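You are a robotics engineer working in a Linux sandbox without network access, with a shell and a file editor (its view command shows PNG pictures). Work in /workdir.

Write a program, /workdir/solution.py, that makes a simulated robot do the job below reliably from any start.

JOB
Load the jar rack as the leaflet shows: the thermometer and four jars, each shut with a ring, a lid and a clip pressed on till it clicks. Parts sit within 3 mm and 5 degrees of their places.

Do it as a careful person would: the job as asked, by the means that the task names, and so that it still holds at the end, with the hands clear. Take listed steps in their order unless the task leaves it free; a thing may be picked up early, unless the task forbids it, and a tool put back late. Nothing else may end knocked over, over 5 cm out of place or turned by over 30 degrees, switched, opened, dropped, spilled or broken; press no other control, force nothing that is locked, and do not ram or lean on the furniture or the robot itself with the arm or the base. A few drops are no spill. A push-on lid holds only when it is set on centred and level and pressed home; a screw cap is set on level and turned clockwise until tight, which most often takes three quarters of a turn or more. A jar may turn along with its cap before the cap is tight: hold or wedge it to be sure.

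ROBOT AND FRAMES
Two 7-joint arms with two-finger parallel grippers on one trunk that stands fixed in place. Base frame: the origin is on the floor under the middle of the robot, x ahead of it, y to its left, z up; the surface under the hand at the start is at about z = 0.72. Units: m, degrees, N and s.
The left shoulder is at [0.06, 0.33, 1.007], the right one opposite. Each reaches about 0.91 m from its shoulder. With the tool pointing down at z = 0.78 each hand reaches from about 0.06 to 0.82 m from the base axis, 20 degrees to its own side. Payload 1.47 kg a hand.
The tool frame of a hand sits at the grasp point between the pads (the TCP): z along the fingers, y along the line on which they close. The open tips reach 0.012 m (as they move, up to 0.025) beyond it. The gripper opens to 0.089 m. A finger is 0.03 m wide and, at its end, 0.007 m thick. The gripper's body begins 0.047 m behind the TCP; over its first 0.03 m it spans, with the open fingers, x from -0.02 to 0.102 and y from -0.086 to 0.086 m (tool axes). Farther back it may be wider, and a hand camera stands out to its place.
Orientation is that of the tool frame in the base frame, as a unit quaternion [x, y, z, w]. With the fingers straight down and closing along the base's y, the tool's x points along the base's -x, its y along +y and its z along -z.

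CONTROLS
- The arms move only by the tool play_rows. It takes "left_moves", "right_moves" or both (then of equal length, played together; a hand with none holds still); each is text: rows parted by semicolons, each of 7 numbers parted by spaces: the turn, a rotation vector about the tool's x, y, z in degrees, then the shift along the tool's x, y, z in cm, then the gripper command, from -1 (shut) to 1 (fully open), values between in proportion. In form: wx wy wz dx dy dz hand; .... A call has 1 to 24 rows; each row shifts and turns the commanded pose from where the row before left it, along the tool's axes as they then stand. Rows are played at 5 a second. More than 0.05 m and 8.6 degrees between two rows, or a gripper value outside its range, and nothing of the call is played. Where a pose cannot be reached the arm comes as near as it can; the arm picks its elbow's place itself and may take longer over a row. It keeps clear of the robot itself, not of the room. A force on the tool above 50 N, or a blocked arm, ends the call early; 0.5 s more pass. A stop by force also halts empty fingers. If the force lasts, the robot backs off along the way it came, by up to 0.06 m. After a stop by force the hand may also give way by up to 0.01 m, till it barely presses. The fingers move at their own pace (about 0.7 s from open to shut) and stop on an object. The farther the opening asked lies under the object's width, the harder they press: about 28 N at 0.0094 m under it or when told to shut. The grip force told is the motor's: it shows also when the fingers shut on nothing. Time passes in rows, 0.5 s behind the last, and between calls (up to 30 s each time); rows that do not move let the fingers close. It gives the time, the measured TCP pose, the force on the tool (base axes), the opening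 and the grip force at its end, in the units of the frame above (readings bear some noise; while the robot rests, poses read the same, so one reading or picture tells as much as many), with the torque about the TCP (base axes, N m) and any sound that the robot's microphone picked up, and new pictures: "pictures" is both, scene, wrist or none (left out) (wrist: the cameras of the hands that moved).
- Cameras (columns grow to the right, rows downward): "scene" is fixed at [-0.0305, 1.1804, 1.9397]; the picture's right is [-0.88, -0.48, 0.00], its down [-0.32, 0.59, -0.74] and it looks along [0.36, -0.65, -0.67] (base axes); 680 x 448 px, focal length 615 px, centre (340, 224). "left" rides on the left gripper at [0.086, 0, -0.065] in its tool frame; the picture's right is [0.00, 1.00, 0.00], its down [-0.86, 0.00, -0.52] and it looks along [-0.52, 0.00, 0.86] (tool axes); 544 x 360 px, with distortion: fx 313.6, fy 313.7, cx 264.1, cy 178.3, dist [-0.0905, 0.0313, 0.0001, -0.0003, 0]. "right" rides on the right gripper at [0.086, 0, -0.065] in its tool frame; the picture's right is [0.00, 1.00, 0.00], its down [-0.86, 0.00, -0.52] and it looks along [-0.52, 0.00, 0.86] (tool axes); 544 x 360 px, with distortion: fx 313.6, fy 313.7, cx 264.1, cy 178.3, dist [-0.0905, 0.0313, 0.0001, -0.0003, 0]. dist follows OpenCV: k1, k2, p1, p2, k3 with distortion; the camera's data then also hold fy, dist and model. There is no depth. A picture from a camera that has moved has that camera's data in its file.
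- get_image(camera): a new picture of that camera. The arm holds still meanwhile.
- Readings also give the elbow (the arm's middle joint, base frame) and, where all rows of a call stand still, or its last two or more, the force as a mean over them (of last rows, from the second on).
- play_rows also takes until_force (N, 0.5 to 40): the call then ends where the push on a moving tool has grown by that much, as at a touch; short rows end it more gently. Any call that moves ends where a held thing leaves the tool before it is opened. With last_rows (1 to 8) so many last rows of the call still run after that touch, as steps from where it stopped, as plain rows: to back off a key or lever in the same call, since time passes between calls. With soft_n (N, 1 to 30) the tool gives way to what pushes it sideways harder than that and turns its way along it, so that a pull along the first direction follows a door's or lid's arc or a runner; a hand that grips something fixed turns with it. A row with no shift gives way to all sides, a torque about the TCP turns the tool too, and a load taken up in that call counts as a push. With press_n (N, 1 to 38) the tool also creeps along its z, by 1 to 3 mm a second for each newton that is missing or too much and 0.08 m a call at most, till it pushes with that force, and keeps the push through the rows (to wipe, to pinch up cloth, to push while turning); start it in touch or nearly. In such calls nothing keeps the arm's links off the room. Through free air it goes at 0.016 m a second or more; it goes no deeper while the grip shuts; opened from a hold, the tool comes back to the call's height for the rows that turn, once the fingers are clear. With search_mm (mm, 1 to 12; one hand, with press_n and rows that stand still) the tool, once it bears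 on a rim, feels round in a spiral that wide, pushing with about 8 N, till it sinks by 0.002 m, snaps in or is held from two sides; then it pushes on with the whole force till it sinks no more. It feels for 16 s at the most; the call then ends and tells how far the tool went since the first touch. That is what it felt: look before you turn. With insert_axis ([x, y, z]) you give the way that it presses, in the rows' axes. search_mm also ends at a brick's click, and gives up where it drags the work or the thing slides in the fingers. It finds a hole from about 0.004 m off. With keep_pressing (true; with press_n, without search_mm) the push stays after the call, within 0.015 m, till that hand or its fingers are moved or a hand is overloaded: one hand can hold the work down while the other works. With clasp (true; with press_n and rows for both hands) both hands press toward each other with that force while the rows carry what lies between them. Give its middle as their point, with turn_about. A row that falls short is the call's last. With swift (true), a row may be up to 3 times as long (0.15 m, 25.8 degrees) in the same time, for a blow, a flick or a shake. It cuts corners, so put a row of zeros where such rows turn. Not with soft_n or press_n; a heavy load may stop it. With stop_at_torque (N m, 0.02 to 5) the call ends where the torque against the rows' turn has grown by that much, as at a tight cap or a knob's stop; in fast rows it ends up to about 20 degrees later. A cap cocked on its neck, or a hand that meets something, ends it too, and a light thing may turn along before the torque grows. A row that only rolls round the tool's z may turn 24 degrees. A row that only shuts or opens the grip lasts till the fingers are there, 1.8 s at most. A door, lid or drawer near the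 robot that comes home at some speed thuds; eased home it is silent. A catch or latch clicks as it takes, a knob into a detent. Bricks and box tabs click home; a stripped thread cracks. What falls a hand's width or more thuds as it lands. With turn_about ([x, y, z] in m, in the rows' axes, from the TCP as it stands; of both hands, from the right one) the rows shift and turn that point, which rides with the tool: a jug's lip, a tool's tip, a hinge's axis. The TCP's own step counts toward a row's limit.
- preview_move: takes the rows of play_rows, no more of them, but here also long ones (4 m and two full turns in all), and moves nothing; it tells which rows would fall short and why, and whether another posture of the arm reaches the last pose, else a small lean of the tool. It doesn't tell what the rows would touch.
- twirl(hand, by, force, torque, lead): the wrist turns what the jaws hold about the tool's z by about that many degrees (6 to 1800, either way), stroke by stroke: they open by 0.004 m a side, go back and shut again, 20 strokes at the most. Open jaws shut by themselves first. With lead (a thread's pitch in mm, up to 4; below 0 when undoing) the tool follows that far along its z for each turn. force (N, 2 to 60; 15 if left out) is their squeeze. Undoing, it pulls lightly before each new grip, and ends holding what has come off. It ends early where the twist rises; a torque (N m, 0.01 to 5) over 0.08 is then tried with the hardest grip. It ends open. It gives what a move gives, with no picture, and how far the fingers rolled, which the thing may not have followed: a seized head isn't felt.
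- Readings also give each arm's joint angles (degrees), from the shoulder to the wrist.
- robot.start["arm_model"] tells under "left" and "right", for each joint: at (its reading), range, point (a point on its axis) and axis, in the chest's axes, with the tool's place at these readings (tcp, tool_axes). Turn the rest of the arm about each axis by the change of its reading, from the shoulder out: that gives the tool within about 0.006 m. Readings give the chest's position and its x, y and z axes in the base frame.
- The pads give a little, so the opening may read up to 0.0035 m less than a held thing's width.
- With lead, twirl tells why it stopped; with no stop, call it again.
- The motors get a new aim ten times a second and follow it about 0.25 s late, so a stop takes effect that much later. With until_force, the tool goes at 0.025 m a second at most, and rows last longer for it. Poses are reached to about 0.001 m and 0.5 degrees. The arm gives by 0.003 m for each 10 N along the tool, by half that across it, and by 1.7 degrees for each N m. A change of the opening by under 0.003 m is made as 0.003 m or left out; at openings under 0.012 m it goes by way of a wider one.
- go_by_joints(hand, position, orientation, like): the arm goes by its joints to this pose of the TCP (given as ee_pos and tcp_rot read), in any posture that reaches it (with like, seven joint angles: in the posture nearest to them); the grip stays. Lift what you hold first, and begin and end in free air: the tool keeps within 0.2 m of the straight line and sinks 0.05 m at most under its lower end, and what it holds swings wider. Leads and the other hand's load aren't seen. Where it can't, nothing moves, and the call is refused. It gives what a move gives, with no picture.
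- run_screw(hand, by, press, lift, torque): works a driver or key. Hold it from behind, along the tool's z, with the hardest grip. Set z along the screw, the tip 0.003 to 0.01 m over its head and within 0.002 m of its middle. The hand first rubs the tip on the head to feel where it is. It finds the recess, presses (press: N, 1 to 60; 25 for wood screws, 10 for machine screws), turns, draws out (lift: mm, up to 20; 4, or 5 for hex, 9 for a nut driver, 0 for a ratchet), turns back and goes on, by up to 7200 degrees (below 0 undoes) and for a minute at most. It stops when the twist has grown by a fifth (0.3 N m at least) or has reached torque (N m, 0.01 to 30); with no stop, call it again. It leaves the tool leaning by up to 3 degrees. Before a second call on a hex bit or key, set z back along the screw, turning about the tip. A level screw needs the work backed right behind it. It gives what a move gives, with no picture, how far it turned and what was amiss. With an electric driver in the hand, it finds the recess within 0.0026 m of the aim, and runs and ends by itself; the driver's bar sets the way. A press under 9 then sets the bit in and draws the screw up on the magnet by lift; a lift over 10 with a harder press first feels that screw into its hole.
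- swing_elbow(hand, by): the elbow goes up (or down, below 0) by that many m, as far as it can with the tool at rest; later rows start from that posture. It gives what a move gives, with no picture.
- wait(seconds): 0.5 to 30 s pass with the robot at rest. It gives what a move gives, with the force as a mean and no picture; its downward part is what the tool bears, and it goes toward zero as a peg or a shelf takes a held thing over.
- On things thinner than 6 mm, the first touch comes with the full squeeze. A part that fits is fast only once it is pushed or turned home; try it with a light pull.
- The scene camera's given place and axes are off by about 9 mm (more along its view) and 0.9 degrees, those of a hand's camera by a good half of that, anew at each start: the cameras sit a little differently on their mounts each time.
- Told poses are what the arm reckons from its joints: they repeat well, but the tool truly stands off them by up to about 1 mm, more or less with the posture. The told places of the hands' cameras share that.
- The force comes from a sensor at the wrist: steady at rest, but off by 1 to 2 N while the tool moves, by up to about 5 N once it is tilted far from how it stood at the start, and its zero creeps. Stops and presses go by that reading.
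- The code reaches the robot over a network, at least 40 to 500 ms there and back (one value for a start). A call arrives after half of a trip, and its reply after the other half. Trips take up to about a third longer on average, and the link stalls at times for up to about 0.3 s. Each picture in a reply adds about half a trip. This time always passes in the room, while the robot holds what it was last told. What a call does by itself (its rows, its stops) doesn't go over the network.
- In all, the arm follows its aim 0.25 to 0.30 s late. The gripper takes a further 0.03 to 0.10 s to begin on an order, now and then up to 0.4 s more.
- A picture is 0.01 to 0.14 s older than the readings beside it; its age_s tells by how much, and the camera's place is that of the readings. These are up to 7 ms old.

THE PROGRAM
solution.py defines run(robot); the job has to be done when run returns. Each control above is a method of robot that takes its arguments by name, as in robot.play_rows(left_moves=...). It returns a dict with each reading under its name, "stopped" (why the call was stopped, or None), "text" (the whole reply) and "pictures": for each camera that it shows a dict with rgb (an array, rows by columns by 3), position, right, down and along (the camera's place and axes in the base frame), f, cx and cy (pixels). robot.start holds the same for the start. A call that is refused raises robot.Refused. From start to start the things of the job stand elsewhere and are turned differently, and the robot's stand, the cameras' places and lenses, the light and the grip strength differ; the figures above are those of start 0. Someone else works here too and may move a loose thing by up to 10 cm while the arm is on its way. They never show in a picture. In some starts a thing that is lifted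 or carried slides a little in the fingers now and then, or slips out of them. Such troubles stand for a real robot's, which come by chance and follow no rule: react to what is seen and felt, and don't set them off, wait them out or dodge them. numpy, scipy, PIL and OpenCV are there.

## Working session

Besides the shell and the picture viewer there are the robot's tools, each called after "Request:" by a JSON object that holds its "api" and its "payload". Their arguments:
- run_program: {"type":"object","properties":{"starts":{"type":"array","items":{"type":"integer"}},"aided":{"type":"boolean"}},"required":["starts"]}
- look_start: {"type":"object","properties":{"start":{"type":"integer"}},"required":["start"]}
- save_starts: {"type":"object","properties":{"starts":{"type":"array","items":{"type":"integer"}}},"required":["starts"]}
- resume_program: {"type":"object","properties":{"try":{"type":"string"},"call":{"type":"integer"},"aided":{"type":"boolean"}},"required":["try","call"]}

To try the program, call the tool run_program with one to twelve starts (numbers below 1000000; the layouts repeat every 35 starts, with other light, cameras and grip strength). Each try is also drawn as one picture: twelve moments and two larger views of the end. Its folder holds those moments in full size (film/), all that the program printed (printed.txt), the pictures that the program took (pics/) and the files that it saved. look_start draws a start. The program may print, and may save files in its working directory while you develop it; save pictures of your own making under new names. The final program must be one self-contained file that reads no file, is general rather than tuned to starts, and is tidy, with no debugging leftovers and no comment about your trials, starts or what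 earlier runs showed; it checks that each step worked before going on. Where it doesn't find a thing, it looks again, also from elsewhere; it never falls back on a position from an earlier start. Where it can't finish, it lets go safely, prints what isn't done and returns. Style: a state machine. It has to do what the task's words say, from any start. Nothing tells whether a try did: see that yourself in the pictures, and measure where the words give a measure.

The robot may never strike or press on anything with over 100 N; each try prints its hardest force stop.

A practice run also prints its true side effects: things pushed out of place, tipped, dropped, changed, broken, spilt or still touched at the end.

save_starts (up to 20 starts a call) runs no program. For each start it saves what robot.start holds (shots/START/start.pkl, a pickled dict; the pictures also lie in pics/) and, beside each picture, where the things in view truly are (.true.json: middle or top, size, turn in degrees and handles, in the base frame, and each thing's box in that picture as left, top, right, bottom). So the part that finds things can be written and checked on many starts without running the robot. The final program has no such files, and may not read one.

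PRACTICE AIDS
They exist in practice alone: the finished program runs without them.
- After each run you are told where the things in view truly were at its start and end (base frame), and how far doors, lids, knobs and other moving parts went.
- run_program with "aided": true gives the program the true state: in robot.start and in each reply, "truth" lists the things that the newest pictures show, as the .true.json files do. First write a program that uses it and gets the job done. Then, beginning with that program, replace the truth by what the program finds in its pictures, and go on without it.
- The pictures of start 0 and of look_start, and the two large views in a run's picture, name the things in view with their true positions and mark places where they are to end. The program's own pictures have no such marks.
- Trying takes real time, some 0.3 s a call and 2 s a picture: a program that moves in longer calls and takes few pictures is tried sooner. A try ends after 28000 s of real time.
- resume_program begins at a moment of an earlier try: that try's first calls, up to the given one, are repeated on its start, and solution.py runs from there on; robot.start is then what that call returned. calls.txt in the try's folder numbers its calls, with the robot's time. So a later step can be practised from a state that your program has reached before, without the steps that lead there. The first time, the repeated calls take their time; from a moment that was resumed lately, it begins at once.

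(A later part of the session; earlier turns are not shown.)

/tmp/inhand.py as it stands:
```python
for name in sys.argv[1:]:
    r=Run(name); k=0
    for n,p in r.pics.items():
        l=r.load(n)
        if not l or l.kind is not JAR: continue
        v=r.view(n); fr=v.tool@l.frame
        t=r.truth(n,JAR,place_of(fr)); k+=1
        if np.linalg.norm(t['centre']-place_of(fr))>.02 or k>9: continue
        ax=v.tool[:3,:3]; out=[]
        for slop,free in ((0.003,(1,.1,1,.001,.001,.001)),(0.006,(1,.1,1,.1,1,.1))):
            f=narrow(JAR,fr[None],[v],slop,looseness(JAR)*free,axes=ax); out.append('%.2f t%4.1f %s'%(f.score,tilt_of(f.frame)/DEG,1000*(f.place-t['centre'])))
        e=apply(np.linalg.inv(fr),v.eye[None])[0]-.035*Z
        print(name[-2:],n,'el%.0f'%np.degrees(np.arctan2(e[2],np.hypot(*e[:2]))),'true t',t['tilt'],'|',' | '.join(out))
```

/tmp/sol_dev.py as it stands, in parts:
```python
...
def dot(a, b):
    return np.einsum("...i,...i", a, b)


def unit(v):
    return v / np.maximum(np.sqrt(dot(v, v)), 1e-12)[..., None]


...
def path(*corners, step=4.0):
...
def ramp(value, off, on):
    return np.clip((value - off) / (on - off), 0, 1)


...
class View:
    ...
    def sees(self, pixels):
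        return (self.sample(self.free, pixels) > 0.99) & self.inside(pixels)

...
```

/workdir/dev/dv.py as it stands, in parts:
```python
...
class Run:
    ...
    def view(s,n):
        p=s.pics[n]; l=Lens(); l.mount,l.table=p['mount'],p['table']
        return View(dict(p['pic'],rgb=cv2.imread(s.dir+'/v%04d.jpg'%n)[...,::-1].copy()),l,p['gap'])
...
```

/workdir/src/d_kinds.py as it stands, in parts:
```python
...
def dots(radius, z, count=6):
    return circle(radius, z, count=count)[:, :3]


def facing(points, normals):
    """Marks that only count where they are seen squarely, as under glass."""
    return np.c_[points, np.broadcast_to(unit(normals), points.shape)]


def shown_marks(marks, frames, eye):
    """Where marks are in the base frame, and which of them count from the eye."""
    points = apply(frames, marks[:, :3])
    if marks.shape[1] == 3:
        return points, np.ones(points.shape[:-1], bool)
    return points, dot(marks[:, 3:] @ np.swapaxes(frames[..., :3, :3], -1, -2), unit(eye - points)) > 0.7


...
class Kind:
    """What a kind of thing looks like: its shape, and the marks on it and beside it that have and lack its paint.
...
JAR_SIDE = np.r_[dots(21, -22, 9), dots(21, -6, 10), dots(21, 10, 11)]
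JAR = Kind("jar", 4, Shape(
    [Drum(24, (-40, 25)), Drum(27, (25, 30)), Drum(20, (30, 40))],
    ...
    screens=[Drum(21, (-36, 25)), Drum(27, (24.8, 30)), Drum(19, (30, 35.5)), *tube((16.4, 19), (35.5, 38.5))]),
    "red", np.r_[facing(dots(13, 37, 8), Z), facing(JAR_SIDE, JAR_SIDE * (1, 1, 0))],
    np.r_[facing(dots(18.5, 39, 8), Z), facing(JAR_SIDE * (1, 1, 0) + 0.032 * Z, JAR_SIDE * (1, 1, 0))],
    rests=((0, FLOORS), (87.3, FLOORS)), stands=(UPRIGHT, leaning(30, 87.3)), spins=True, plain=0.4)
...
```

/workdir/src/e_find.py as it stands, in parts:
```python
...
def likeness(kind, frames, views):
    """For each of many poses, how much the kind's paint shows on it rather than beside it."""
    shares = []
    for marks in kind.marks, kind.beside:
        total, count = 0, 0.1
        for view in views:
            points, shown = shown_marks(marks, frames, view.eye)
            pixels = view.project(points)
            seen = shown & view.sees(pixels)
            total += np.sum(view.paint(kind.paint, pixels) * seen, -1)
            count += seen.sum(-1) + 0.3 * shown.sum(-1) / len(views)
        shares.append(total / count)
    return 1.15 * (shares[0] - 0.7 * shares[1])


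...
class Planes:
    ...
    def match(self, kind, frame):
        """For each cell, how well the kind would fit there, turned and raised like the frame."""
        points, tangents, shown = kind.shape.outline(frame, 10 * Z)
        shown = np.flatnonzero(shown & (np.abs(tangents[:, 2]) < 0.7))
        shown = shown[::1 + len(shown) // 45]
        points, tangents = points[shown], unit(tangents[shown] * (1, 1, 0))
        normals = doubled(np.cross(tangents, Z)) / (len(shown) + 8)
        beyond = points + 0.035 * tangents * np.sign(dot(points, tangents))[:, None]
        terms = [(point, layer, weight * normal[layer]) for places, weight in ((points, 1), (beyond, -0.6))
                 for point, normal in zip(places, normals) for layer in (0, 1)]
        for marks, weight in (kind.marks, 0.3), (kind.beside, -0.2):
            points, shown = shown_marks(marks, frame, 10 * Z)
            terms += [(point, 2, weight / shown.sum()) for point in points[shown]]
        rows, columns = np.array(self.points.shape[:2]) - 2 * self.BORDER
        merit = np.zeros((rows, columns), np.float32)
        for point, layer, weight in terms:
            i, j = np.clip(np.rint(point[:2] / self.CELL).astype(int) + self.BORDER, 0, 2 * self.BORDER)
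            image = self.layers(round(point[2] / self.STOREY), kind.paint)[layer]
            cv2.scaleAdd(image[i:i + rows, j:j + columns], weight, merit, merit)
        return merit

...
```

```bash
cd /workdir; python - <<'E'
import sys; sys.path.insert(0,'dev'); from ed import sub
sub('src/d_kinds.py','''    """Marks that only count where they are seen squarely, as under glass."""
    return np.c_[points, np.broadcast_to(unit(normals), points.shape)]''','''    """Marks that only count where they are seen squarely, as under glass; a longer normal allows more slant."""
    return np.c_[points, np.broadcast_to(normals, points.shape)]''')
sub('src/d_kinds.py','and which of them count from the eye','and how much each counts from the eye')
sub('src/d_kinds.py','np.ones(points.shape[:-1], bool)','np.ones(points.shape[:-1])')
sub('src/d_kinds.py','''    return points, dot(marks[:, 3:] @ np.swapaxes(frames[..., :3, :3], -1, -2), unit(eye - points)) > 0.7''','''    return points, ramp(dot(marks[:, 3:] @ np.swapaxes(frames[..., :3, :3], -1, -2), unit(eye - points)), 0.6, 1)''')
sub('src/d_kinds.py','''np.r_[facing(dots(13, 37, 8), Z), facing(JAR_SIDE, JAR_SIDE * (1, 1, 0))],
    np.r_[facing(dots(18.5, 39, 8), Z), facing(JAR_SIDE * (1, 1, 0) + 0.032 * Z, JAR_SIDE * (1, 1, 0))],''','''np.r_[facing(dots(11, 37, 8), 3 * Z), facing(JAR_SIDE, JAR_OUTWARD)],
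    np.r_[facing(dots(18.5, 39, 8), 3 * Z), facing(0.021 * JAR_OUTWARD + 0.032 * Z, JAR_OUTWARD)],''')
sub('src/d_kinds.py','''JAR = Kind("jar"''','''JAR_OUTWARD = unit(JAR_SIDE * (1, 1, 0))
JAR = Kind("jar"''')
sub('src/e_find.py','seen = shown & view.sees(pixels)\n            total','seen = shown * view.sees(pixels)\n            total')
sub('src/e_find.py','''[(point, 2, weight / shown.sum()) for point in points[shown]]''','''[(point, 2, weight * share / shown.sum()) for point, share in zip(points, shown) if share]''')
E
dev/r 018_start35 018_start43 019_start35 019_start36 < /tmp/inhand.py | awk '{print}' | cut -c1-100; dev/lg 019_start36 130 420 'look|find_parts|INSPECT|rack|F \[' | head -120
```

```text
35 90 el50 true t 3 | 0.53 t 0.1 [-1.3  1.1 -0.9] | 0.70 t 3.0 [1.1 0.4 0.3]
35 92 el44 true t 3 | 0.48 t 0.2 [ 3.4 -0.6  1.6] | 0.70 t 3.3 [0.8 0.5 0.5]
35 141 el60 true t 1 | 0.69 t 0.5 [ 0.2 -0.8  0.3] | 0.69 t 0.7 [ 0.3 -0.8  0.3]
35 143 el65 true t 6 | 0.47 t 0.4 [-2.6  1.7  0.2] | 0.68 t 6.8 [ 0.4 -0.1  0.8]
35 148 el71 true t 8 | 0.48 t 0.3 [-4.2  2.5 -0.4] | 0.71 t 8.3 [-0.2  0.1  0.2]
35 213 el62 true t 0 | 0.67 t 0.2 [ 0.7 -0.2  0.5] | 0.69 t 0.4 [ 0.8 -0.4  0.5]
35 218 el66 true t 2 | 0.57 t 0.1 [-1.   0.6 -0.6] | 0.67 t 2.2 [ 0.6  0.5 -0.1]
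35 259 el19 true t 16 | 0.27 t 0.5 [-9.4  1.6 -0.3] | 0.64 t16.7 [-0.5  0.5  0.3]
35 262 el33 true t 3 | 0.46 t 0.4 [ 0.2  0.1 -3.3] | 0.71 t 3.6 [0.3 0.5 0. ]
43 103 el49 true t 0 | 0.60 t 0.3 [ 0.  -0.3  0.2] | 0.61 t 0.3 [-0.  -0.3  0.2]
43 144 el39 true t 0 | 0.57 t 0.2 [-0.2  0.1 -0.6] | 0.59 t 0.3 [-0.  -0.1 -0.6]
43 160 el39 true t 1 | 0.57 t 0.3 [-0.2 -0.2 -0.7] | 0.55 t 0.8 [ 0.2 -0.2 -0.7]
35 47 el50 true t 0 | 0.68 t 0.2 [ 0.9 -0.3  0.9] | 0.69 t 0.1 [ 0.9 -0.2  0.9]
35 62 el60 true t 0 | 0.69 t 0.5 [ 0.6 -0.6  0.5] | 0.71 t 0.3 [ 0.5 -0.5  0.4]
35 78 el39 true t 0 | 0.62 t 0.2 [ 0.2 -0.2 -0.1] | 0.64 t 0.5 [ 0.1 -0.1 -0.1]
35 83 el43 true t 5 | 0.47 t 0.4 [ 0.4  3.2 -0.8] | 0.61 t 3.8 [-0.1  0.1  0.3]
35 89 el43 true t 5 | 0.46 t 0.0 [ 1.9 -3.2 -1.8] | 0.63 t 4.2 [ 0.3  0.3 -0.2]
35 111 el39 true t 0 | 0.60 t 0.2 [ 1.5  0.2 -0.3] | 0.64 t 0.4 [ 1.4  0.3 -0.3]
35 116 el43 true t 4 | 0.49 t 0.2 [ 0.5  3.1 -1.1] | 0.61 t 3.6 [-0.  -0.2  0.2]
35 121 el43 true t 4 | 0.51 t 0.2 [-1.6 -1.7 -1.2] | 0.67 t 3.9 [0.9 0.9 0.4]
35 143 el39 true t 0 | 0.62 t 0.2 [ 0.6 -0.2 -0. ] | 0.67 t 0.6 [ 0.6  0.1 -0. ]
36 51 el39 true t 0 | 0.60 t 0.3 [-0.1 -0.5  0.1] | 0.63 t 0.8 [ 0.4 -0.1 -0.1]
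36 56 el43 true t 6 | 0.45 t 0.1 [ 0.3  2.7 -1.6] | 0.65 t 4.7 [ 0.2 -0.1 -0.6]
36 61 el43 true t 6 | 0.47 t 0.1 [-2.7  0.3 -1.7] | 0.73 t 5.2 [ 0.6 -0.5 -0.3]
36 83 el39 true t 0 | 0.61 t 0.3 [-0.3 -0.7 -0.5] | 0.62 t 0.1 [-0.1 -0.5 -0.5]
36 88 el43 true t 6 | 0.47 t 0.2 [ 0.6  3.4 -0.9] | 0.62 t 4.8 [ 0.5  0.6 -0. ]
36 93 el43 true t 6 | 0.50 t 0.4 [-2.8  1.5  1.4] | 0.67 t 5.3 [-0.1  0.  -0.5]
36 115 el39 true t 0 | 0.58 t 0.3 [ 0.  -0.2  0.1] | 0.60 t 0.1 [ 0.  -0.3  0.1]
36 130 el39 true t 0 | 0.57 t 0.3 [ 0.3 -0.7 -0.4] | 0.61 t 0.8 [ 0.8 -0.2 -0.7]
36 135 el43 true t 4 | 0.49 t 0.2 [ 1.1  3.2 -2.4] | 0.61 t 3.0 [ 0.1 -0.1 -0.9]
 jar 0.19 (651.4 101.3 835.2) t0.3 ERR [1.4 0.3 -2.8] t0 y173.0
 jar 0.44 (653.6 103.0 835.9) t3.8 ERR [3.6 2. -2.1] t0 y173.0
 load [-4.4 -0. 47.1] change [-4.4 -0. 1.6] [0.1 -3.9 -0.]
PUT #130
 left 16.4 touch
CARRY #133
 jar 0.49 (651.2 99.7 838.3) t0.2 ERR [1.2 2.7 -1.7] t4 y-142.0
 jar 0.48 (651.1 99.7 838.1) t0.1 ERR [1.1 2.7 -1.9] t4 y-142.0
 load [-3.9 -0.6 46.4] change [0.5 -0.6 -0.7] [0. -0. 0.]
PUT #135
 left 16.9 touch
 TROUBLE the jar did not go home
RECOVER #138
 left 0.2 touch
 refit jar 0.59 (626.7 323.5 769.0) t0.0 ERR [-0.3 -0.5 -0.] t0 y-90.0
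 MOVE jar 0.59 (626.7 323.5 769.0) t0.0 ERR [-0.3 -0.5 -0.] t0 y-90.0 left hold 0 0>0 seat 2 [650.5 100.6 769.] t0 held [-0. 0. 45.5] cost 2.0
GRASP #153
 jar 0.57 (627.0 323.3 769.0) t0.0 ERR [0. -0.7 -0.] t0 y-90.0
 left -0.6
CARRY #160
 jar 0.19 (651.6 100.5 832.0) t0.3 ERR [0.6 0.5 -2.] t0 y-172.0
 jar 0.47 (650.8 99.2 835.0) t1.1 ERR [-0.2 -0.8 1.] t0 y-172.0
 load [0.5 -0.1 47.7] change [0.5 -0.1 2.2] [0. -0.9 0.]
PUT #162
 left 1.1 touch
VERIFY #167
 jar 0.57 (651.0 101.2 769.0) t0.0 ERR [-0. -0.8 0.] t0 y-172.0
 jar 0.61 (651.5 101.8 767.6) t0.3 ERR [0.5 -0.2 -1.4] t0 y-172.0
 MOVE jar 0.67 (731.2 452.5 769.0) t0.0 ERR [-0.8 -0.5 -0.] t0 y-142.0 left hold 0 10>10 seat 0 [640.5 15.3 769.] t0 held [-4.8 0. 45.] cost 2.0
GRASP #168
 jar 0.58 (732.5 452.8 769.0) t0.0 ERR [0.5 -0.2 0.] t0 y-142.0
 left -0.3
CARRY #175
 jar 0.53 (640.0 15.0 836.9) t0.1 ERR [0. -0. -1.1] t0 y-179.0
 jar 0.55 (640.1 14.9 837.3) t0.2 ERR [0.1 -0.1 -0.7] t0 y-179.0
 load [-5.4 0.1 45.7] change [-0.7 0.1 0.7] [-0. -0. -0.]
PUT #177
 left -1.0 touch
VERIFY #182
 jar 0.56 (641.8 14.7 769.0) t0.0 ERR [0.8 -0.3 -0.] t0 y-180.0
 jar 0.60 (639.7 13.9 767.6) t3.8 ERR [-1.3 -1.1 -1.4] t0 y-180.0
 MOVE jar 0.57 (815.2 329.4 745.8) t87.3 ERR [0.2 -0.6 -0.2] t87 y-76.0 left hold 1 23>23 seat None [404. -133.5 745.8] t87 held [9.9 0. 19.6] cost 5.8
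GRASP #183
 jar 0.50 (815.3 329.0 745.9) t87.3 ERR [0.3 -1. -0.1] t87 y-76.0
 left -0.4
CARRY #190
 jar 0.52 (404.4 -132.7 814.2) t87.3 ERR [0.4 0.3 1.2] t87 y-13.0
 jar 0.53 (404.4 -132.6 814.1) t87.1 ERR [0.4 0.4 1.1] t87 y-13.0
 load [10.6 -0.1 19.6] change [0.7 -0.1 -0.] [0. 0. -0.]
PUT #192
 left 0.4 touch
VERIFY #197
 jar 0.40 (405.9 -134.7 745.8) t87.3 ERR [0.9 -0.7 -0.2] t87 y-15.0
 jar 0.50 (404.8 -134.1 742.9) t86.6 ERR [-0.2 -0.1 -3.1] t87 y-15.0
 MOVE jar 0.40 (405.9 -134.7 745.8) t87.3 ERR [0.9 -0.7 -0.2] t87 y-15.0 right hold 1 -27>60 seat 1 [554.9 25.3 769.] t0 held [1.7 0. 17.9] cost 3.0
GRASP #198
 jar 0.20 (403.9 -133.2 745.8) t87.3 ERR [-1.1 0.8 -0.2] t87 y-15.0
 TROUBLE the jar is not where it was
RECOVER #203
 refit jar 0.46 (403.7 -133.2 745.9) t87.3 ERR [-1.3 0.8 -0.1] t87 y-15.0
 MOVE jar 0.46 (403.7 -133.2 745.9) t87.3 ERR [-1.3 0.8 -0.1] t87 y-15.0 right hold 1 -27>60 seat 1 [554.9 25.3 769.] t0 held [1.7 0. 17.9] cost 3.0
GRASP #211
 jar 0.20 (404.0 -133.2 745.8) t87.3 ERR [-1. 0.8 -0.2] t87 y-15.0
 TROUBLE the jar is not where it was
RECOVER #213
 refit jar 0.46 (403.8 -133.4 745.8) t87.3 ERR [-1.2 0.6 -0.2] t87 y-15.0
 MOVE jar 0.46 (403.8 -133.4 745.8) t87.3 ERR [-1.2 0.6 -0.2] t87 y-15.0 right hold 1 -27>60 seat 1 [554.9 25.3 769.] t0 held [1.7 0. 17.9] cost 3.0
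GRASP #221
 jar 0.19 (404.0 -133.0 745.8) t87.3 ERR [-1. 1. -0.2] t87 y-15.0
 TROUBLE the jar is not where it was
RECOVER #223
 refit jar 0.48 (403.7 -133.2 745.1) t86.1 ERR [-1.3 0.8 -0.9] t87 y-15.0
 MOVE jar 0.48 (403.7 -133.2 745.1) t86.1 ERR [-1.3 0.8 -0.9] t87 y-15.0 right hold 1 -26>60 seat 1 [554.9 25.3 769.] t0 held [1.7 0. 17.9] cost 3.0
GRASP #231
 jar 0.19 (404.6 -133.0 745.1) t86.1 ERR [-0.4 1. -0.9] t87 y-15.0
 TROUBLE the jar is not where it was
RECOVER #233
SURVEY #233
 find_furniture jar b 0.65 (620.7 330.0 720.0) t0.0 y-0.1
 find_furniture lid b 0.56 (620.4 -208.7 720.0) t0.0 y1.4
 find_furniture leafl 0.70 (784.7 60.6 720.0) t0.0 y0.0
SORT_OUT #247
 refit jar 0.51 (403.2 -133.6 745.9) t87.3 ERR [-1.8 0.4 -0.1] t87 y-15.0
 MOVE jar 0.51 (403.2 -133.6 745.9) t87.3 ERR [-1.8 0.4 -0.1] t87 y-15.0 right hold 1 -27>60 seat 1 [553.9 25.4 769.] t0 held [1.7 0. 17.9] cost 3.0
GRASP #251
 jar 0.18 (404.1 -133.0 745.9) t87.3 ERR [-0.9 1. -0.1] t87 y-15.0
 TROUBLE the jar is not where it was
RECOVER #253
 refit jar 0.53 (403.4 -133.7 745.8) t87.3 ERR [-1.6 0.3 -0.2] t87 y-15.0
 MOVE jar 0.53 (403.4 -133.7 745.8) t87.3 ERR [-1.6 0.3 -0.2] t87 y-15.0 right hold 1 -27>60 seat 1 [553.9 25.4 769.] t0 held [1.7 0. 17.9] cost 3.0
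GRASP #261
 jar 0.19 (404.1 -133.1 745.9) t87.3 ERR [-0.9 0.9 -0.1] t87 y-15.0
 TROUBLE the jar is not where it was
RECOVER #263
COMB #271
SURVEY #358
 find_furniture jar b 0.66 (621.0 330.3 720.0) t0.0 y-0.0
 find_furniture lid b 0.55 (620.5 -208.7 720.0) t0.0 y1.4
 find_furniture leafl 0.67 (784.9 60.7 720.0) t0.0 y0.0
SORT_OUT #372
COMB #376
```

```bash
cd /workdir && wc -l src/*.py && ls
```

```text
  109 src/a_base.py
  139 src/b_arm.py
  293 src/c_view.py
  162 src/d_kinds.py
  327 src/e_find.py
  268 src/f_plan.py
  475 src/g_job.py
 1773 total
dev
out
pics
runs
shots
solution.py
src
start0
```

```bash
cd /workdir && cat src/a_base.py src/b_arm.py
```

```text
"""Loads the jar rack as its leaflet shows: jars, rings, lids, clips, thermometer.

The hand cameras find the parts by fitting edge models, a height map keeps the
hands clear of everything else, and a state machine takes one part at a time to
its seat and checks it there. Units are metres, radians and newtons.
"""
from dataclasses import dataclass
from functools import cache, cached_property, partial
from itertools import product

import cv2
import numpy as np
from scipy import ndimage
from scipy.linalg import block_diag
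from scipy.spatial.transform import Rotation

X, Y, Z = np.eye(3)
DEG = np.pi / 180


def dot(a, b):
    return np.einsum("...i,...i", a, b)


def unit(v):
    return v / np.maximum(np.sqrt(dot(v, v)), 1e-12)[..., None]


def turn(axis, angle):
    """Rotation matrices about an axis; the angle may be an array."""
    vectors = np.asarray(angle, float)[..., None] * axis
    return Rotation.from_rotvec(vectors.reshape(-1, 3)).as_matrix().reshape(vectors.shape + (3,))


def rotvec(rot):
    return Rotation.from_matrix(rot.reshape(-1, 3, 3)).as_rotvec().reshape(rot.shape[:-1])


def wrapped(angle):
    return (angle + np.pi) % (2 * np.pi) - np.pi


def spin_of(rot):
    """The part of a rotation that is about z."""
    return np.arctan2(rot[..., 1, 0] - rot[..., 0, 1], rot[..., 0, 0] + rot[..., 1, 1])


def aligning(a, b):
    """The least rotation that takes direction a to direction b."""
    axis = np.cross(a, b)
    return turn(unit(axis), np.arctan2(np.linalg.norm(axis), a @ b))


def pose(rot, pos):
    """Homogeneous transforms from (stacks of) rotations and positions."""
    rot, pos = np.asarray(rot, float), np.asarray(pos, float)
    out = np.zeros(np.broadcast_shapes(rot.shape[:-2], pos.shape[:-1]) + (4, 4))
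    out[..., :3, :3], out[..., :3, 3], out[..., 3, 3] = rot, pos, 1
    return out


def apply(frame, points):
    return points @ np.swapaxes(frame[..., :3, :3], -1, -2) + frame[..., None, :3, 3]


def shifted(frame, by):
    out = frame.copy()
    out[..., :3, 3] += by
    return out


def place_of(frame):
    return frame[..., :3, 3]


def tilt_of(frame):
    return np.arccos(np.clip(frame[..., 2, 2], -1, 1))


def angle_between(a, b):
    return np.linalg.norm(rotvec(a[:3, :3].T @ b[:3, :3]))


def apart(a, b):
    """Horizontal distance between points."""
    return np.linalg.norm(np.asarray(a)[..., :2] - np.asarray(b)[..., :2], axis=-1)


def grid(*axes):
    return np.stack(np.meshgrid(*axes, indexing="ij"), -1).reshape(-1, len(axes))


def around(reach, step):
    count = round(reach / step)
    return np.arange(-count, count + 1) * step


def spaced(low, high, step):
    return np.linspace(low, high, 1 + int(np.ceil((high - low) / step)))


def motion(step):
    """Transforms from rows of a shift and a rotation vector."""
    return pose(turn(step[..., 3:], 1.0), step[..., :3])


class Trouble(Exception):
    """A step did not work out; the state machine looks again and goes on."""


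# ---------------------------------------------------------------- the arms

FULL_GAP = 0.0889
CAMERA_MOUNT = pose(Rotation.from_matrix(np.array(
    [[0, 1, 0], [-0.8552, 0, -0.5183], [-0.5183, 0, 0.8552]]).T).as_matrix(), [0.086, 0, -0.065])
WRIST = pose(np.eye(3), [0, 0, -0.25])
FINGERS_DOWN = np.diag([1.0, -1.0, -1.0])


def tip_depth(gap):
    """How far the finger tips reach beyond the TCP; they swing on 55 mm links."""
    return np.sqrt(0.055 ** 2 - (0.0355 - (FULL_GAP - gap) / 2) ** 2) - 0.030


class Arm:
    """One arm: its kinematics, and the pose and opening that it was last told."""

    def __init__(self, robot, side):
        self.robot, self.side, self.reading = robot, side, robot.start
        model = robot.start["arm_model"][side]
        origin, chest = np.array(robot.start["chest position"]), np.array(robot.start["chest axes"])
        self.at, self.limits = np.radians(model["at"]), np.radians(model["range"])
        self.points = origin + np.array(model["point"]) @ chest
        self.axes = unit(np.array(model["axis"]) @ chest)
        self.tool = pose(Rotation.from_matrix((np.array(model["tool_axes"]) @ chest).T).as_matrix(),
                         origin + np.array(model["tcp"]) @ chest)
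        self.skews = np.cross(np.eye(3)[None], self.axes[:, None])
        self.shoulder = self.points[0]
        self.outward = np.sign(self.shoulder[1])
        self.aim = self.measured
        self.gap = FULL_GAP

    def read(self, name):
        return np.array(self.reading[f"{self.side}_{name}"])

    @property
    def measured(self):
        return pose(Rotation.from_quat(self.read("tcp_rot")).as_matrix(), self.read("ee_pos"))

    @property
    def joints(self):
        return np.radians(self.read("joint angles"))

    def forward(self, q):
        """Tool poses, joint places and joint axes for rows of joint angles."""
        change = q - self.at
        rot, shift = np.tile(np.eye(3), (len(q), 1, 1)), np.zeros((len(q), 3))
        points, axes = [], []
        for i, skew in enumerate(self.skews):
            points.append(rot @ self.points[i] + shift)
            axes.append(rot @ self.axes[i])
            angle = change[:, i, None, None]
            rot = rot @ (np.eye(3) + np.sin(angle) * skew + (1 - np.cos(angle)) * (skew @ skew))
            shift = points[-1] - rot @ self.points[i]
        return pose(rot, shift) @ self.tool, np.stack(points, 1), np.stack(axes, 1)

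    def solve(self, tools):
        """Elbow-up joint angles for tool poses, and how much each strains the arm (inf: no way)."""
        way = place_of(tools @ WRIST) - self.shoulder
        q = np.tile([0, 0.4, 0, 1.8, 0, 0.9, 0], (len(tools), 1))
        q[:, 0] = np.arctan2(way[:, 1], way[:, 0]) * self.axes[0, 2]
        now, _, axes = self.forward(q)
        q[:, 6] = spin_of(np.linalg.inv(now) @ tools) * np.sign(dot(axes[:, 6], now[:, :3, 2]))
        for pull in np.geomspace(0.05, 0.001, 18):
            now, points, axes = self.forward(q)
            error = np.c_[place_of(tools) - place_of(now),
                          0.3 * rotvec(tools[:, :3, :3] @ np.swapaxes(now[:, :3, :3], 1, 2))]
            slope = np.concatenate([np.cross(axes, place_of(now)[:, None] - points), 0.3 * axes], 2)
            rest = pull ** 2 * np.array([0, 0, 1, 0, 0.15, 0, 0])
            normal = slope @ np.swapaxes(slope, 1, 2) + np.diag(rest + 2e-4)
            step = np.linalg.solve(normal, slope @ error[..., None] - (rest * q)[..., None])[..., 0]
            q += step * np.minimum(1, 0.5 / np.maximum(np.abs(step).max(1, keepdims=True), 1e-9))
            q[:, 3] = np.maximum(q[:, 3], 35 * DEG)
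        q[:, 6] = wrapped(q[:, 6])
        room = np.minimum(q - self.limits[:, 0], self.limits[:, 1] - q).min(1)
        stretch = np.linalg.norm(points[:, 4] - self.shoulder, axis=1)
        strain = (np.clip((stretch - 0.60) / 0.03, 0, None) ** 2 + np.clip(1 - room / 0.6, 0, None) ** 2
                  + 0.5 * q[:, 2] ** 2 + 0.3 * q[:, 4] ** 2 + np.clip(1 - np.abs(q[:, 5]) / 0.35, 0, None))
        good = (np.linalg.norm(error, axis=1) < 0.001) & (room > 12 * DEG) & (stretch < 0.640)
        return q, np.where(good, strain, np.inf)

    def route(self, goal):
        """Poses on the way to a goal. The wrist goes straight, and the tool turns about the vertical whichever
        way round the joints allow, so that what is upright at both ends stays upright between them."""
        turns = self.forward(np.linspace(self.joints, self.solve(goal[None])[0][0], 30))[0][:, :3, :3]
        swept = rotvec(turns[1:] @ np.swapaxes(turns[:-1], 1, 2))[:, 2].sum()
        change = goal[:3, :3] @ self.aim[:3, :3].T
        spin = swept + wrapped(spin_of(change) - swept)
        lean = rotvec(turn(Z, -spin) @ change)
        count = max(np.hypot(spin, np.linalg.norm(lean)) / (7.5 * DEG), np.linalg.norm(place_of(goal - self.aim)) / 0.03)
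        share = np.linspace(0, 1, int(count) + 2)
        wrists = np.linspace(place_of(self.aim @ WRIST), place_of(goal @ WRIST), len(share))
        return pose(turn(Z, share * spin) @ turn(lean, share) @ self.aim[:3, :3], wrists) @ np.linalg.inv(WRIST)

    def play(self, goals=(), gap=None, step=0.04, rest=0, **options):
        """Takes the tool through the poses in straight lines. Returns why it stopped, or None."""
        self.gap = self.gap if gap is None else gap
        grip = np.clip(2 * self.gap / FULL_GAP - 1, -1, 1)
        path = [self.aim]
        for goal in goals:
            first = path[-1]
            shift, twist = place_of(goal) - place_of(first), rotvec(first[:3, :3].T @ goal[:3, :3])
            count = int(np.ceil(max(np.linalg.norm(shift) / step, np.linalg.norm(twist) / (8 * DEG), 1e-6)))
            path += [pose(first[:3, :3] @ turn(twist, part), place_of(first) + part * shift)
                     for part in np.arange(1, count + 1) / count]
        path += [path[-1]] * (rest if goals else max(rest, 1))
        for first in range(0, len(path) - 1, 24):
            part = path[first:first + 25]
            rows = [np.linalg.inv(a) @ b for a, b in zip(part, part[1:])]
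            text = ";".join(" ".join(f"{v:.4f}" for v in [*rotvec(row[:3, :3]) / DEG, *100 * place_of(row), grip])
                            for row in rows)
            self.reading = self.robot.play_rows(**{self.side + "_moves": text}, pictures="none", **options)
            if self.reading["stopped"]:
                self.aim = self.measured
                return self.reading["stopped"]
            self.aim = part[-1]
        return None

    def jump(self, tool, like):
        """Goes to a pose by the joints, in the posture nearest to the given one."""
        try:
            self.reading = self.robot.go_by_joints(
                hand=self.side, position=place_of(tool).tolist(), like=np.degrees(like).tolist(),
                orientation=Rotation.from_matrix(tool[:3, :3]).as_quat().tolist())
        except self.robot.Refused as refusal:
            raise Trouble(f"the {self.side} arm can't get there: {refusal}") from None
        self.aim = self.measured if self.reading["stopped"] else tool
        if self.reading["stopped"]:
            raise Trouble(f"the {self.side} arm was stopped: {self.reading['stopped']}")


def tool_for_view(eye, target, heading):
    """Tool poses that put the hand camera at eye, facing target, its picture's top toward heading."""
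    along = unit(target - eye)
    right = turn(Z, heading) @ -Y
    right = unit(right - along * np.sum(right * along, -1, keepdims=True))
    return pose(np.stack([right, np.cross(along, right), along], -1), eye) @ np.linalg.inv(CAMERA_MOUNT)
```

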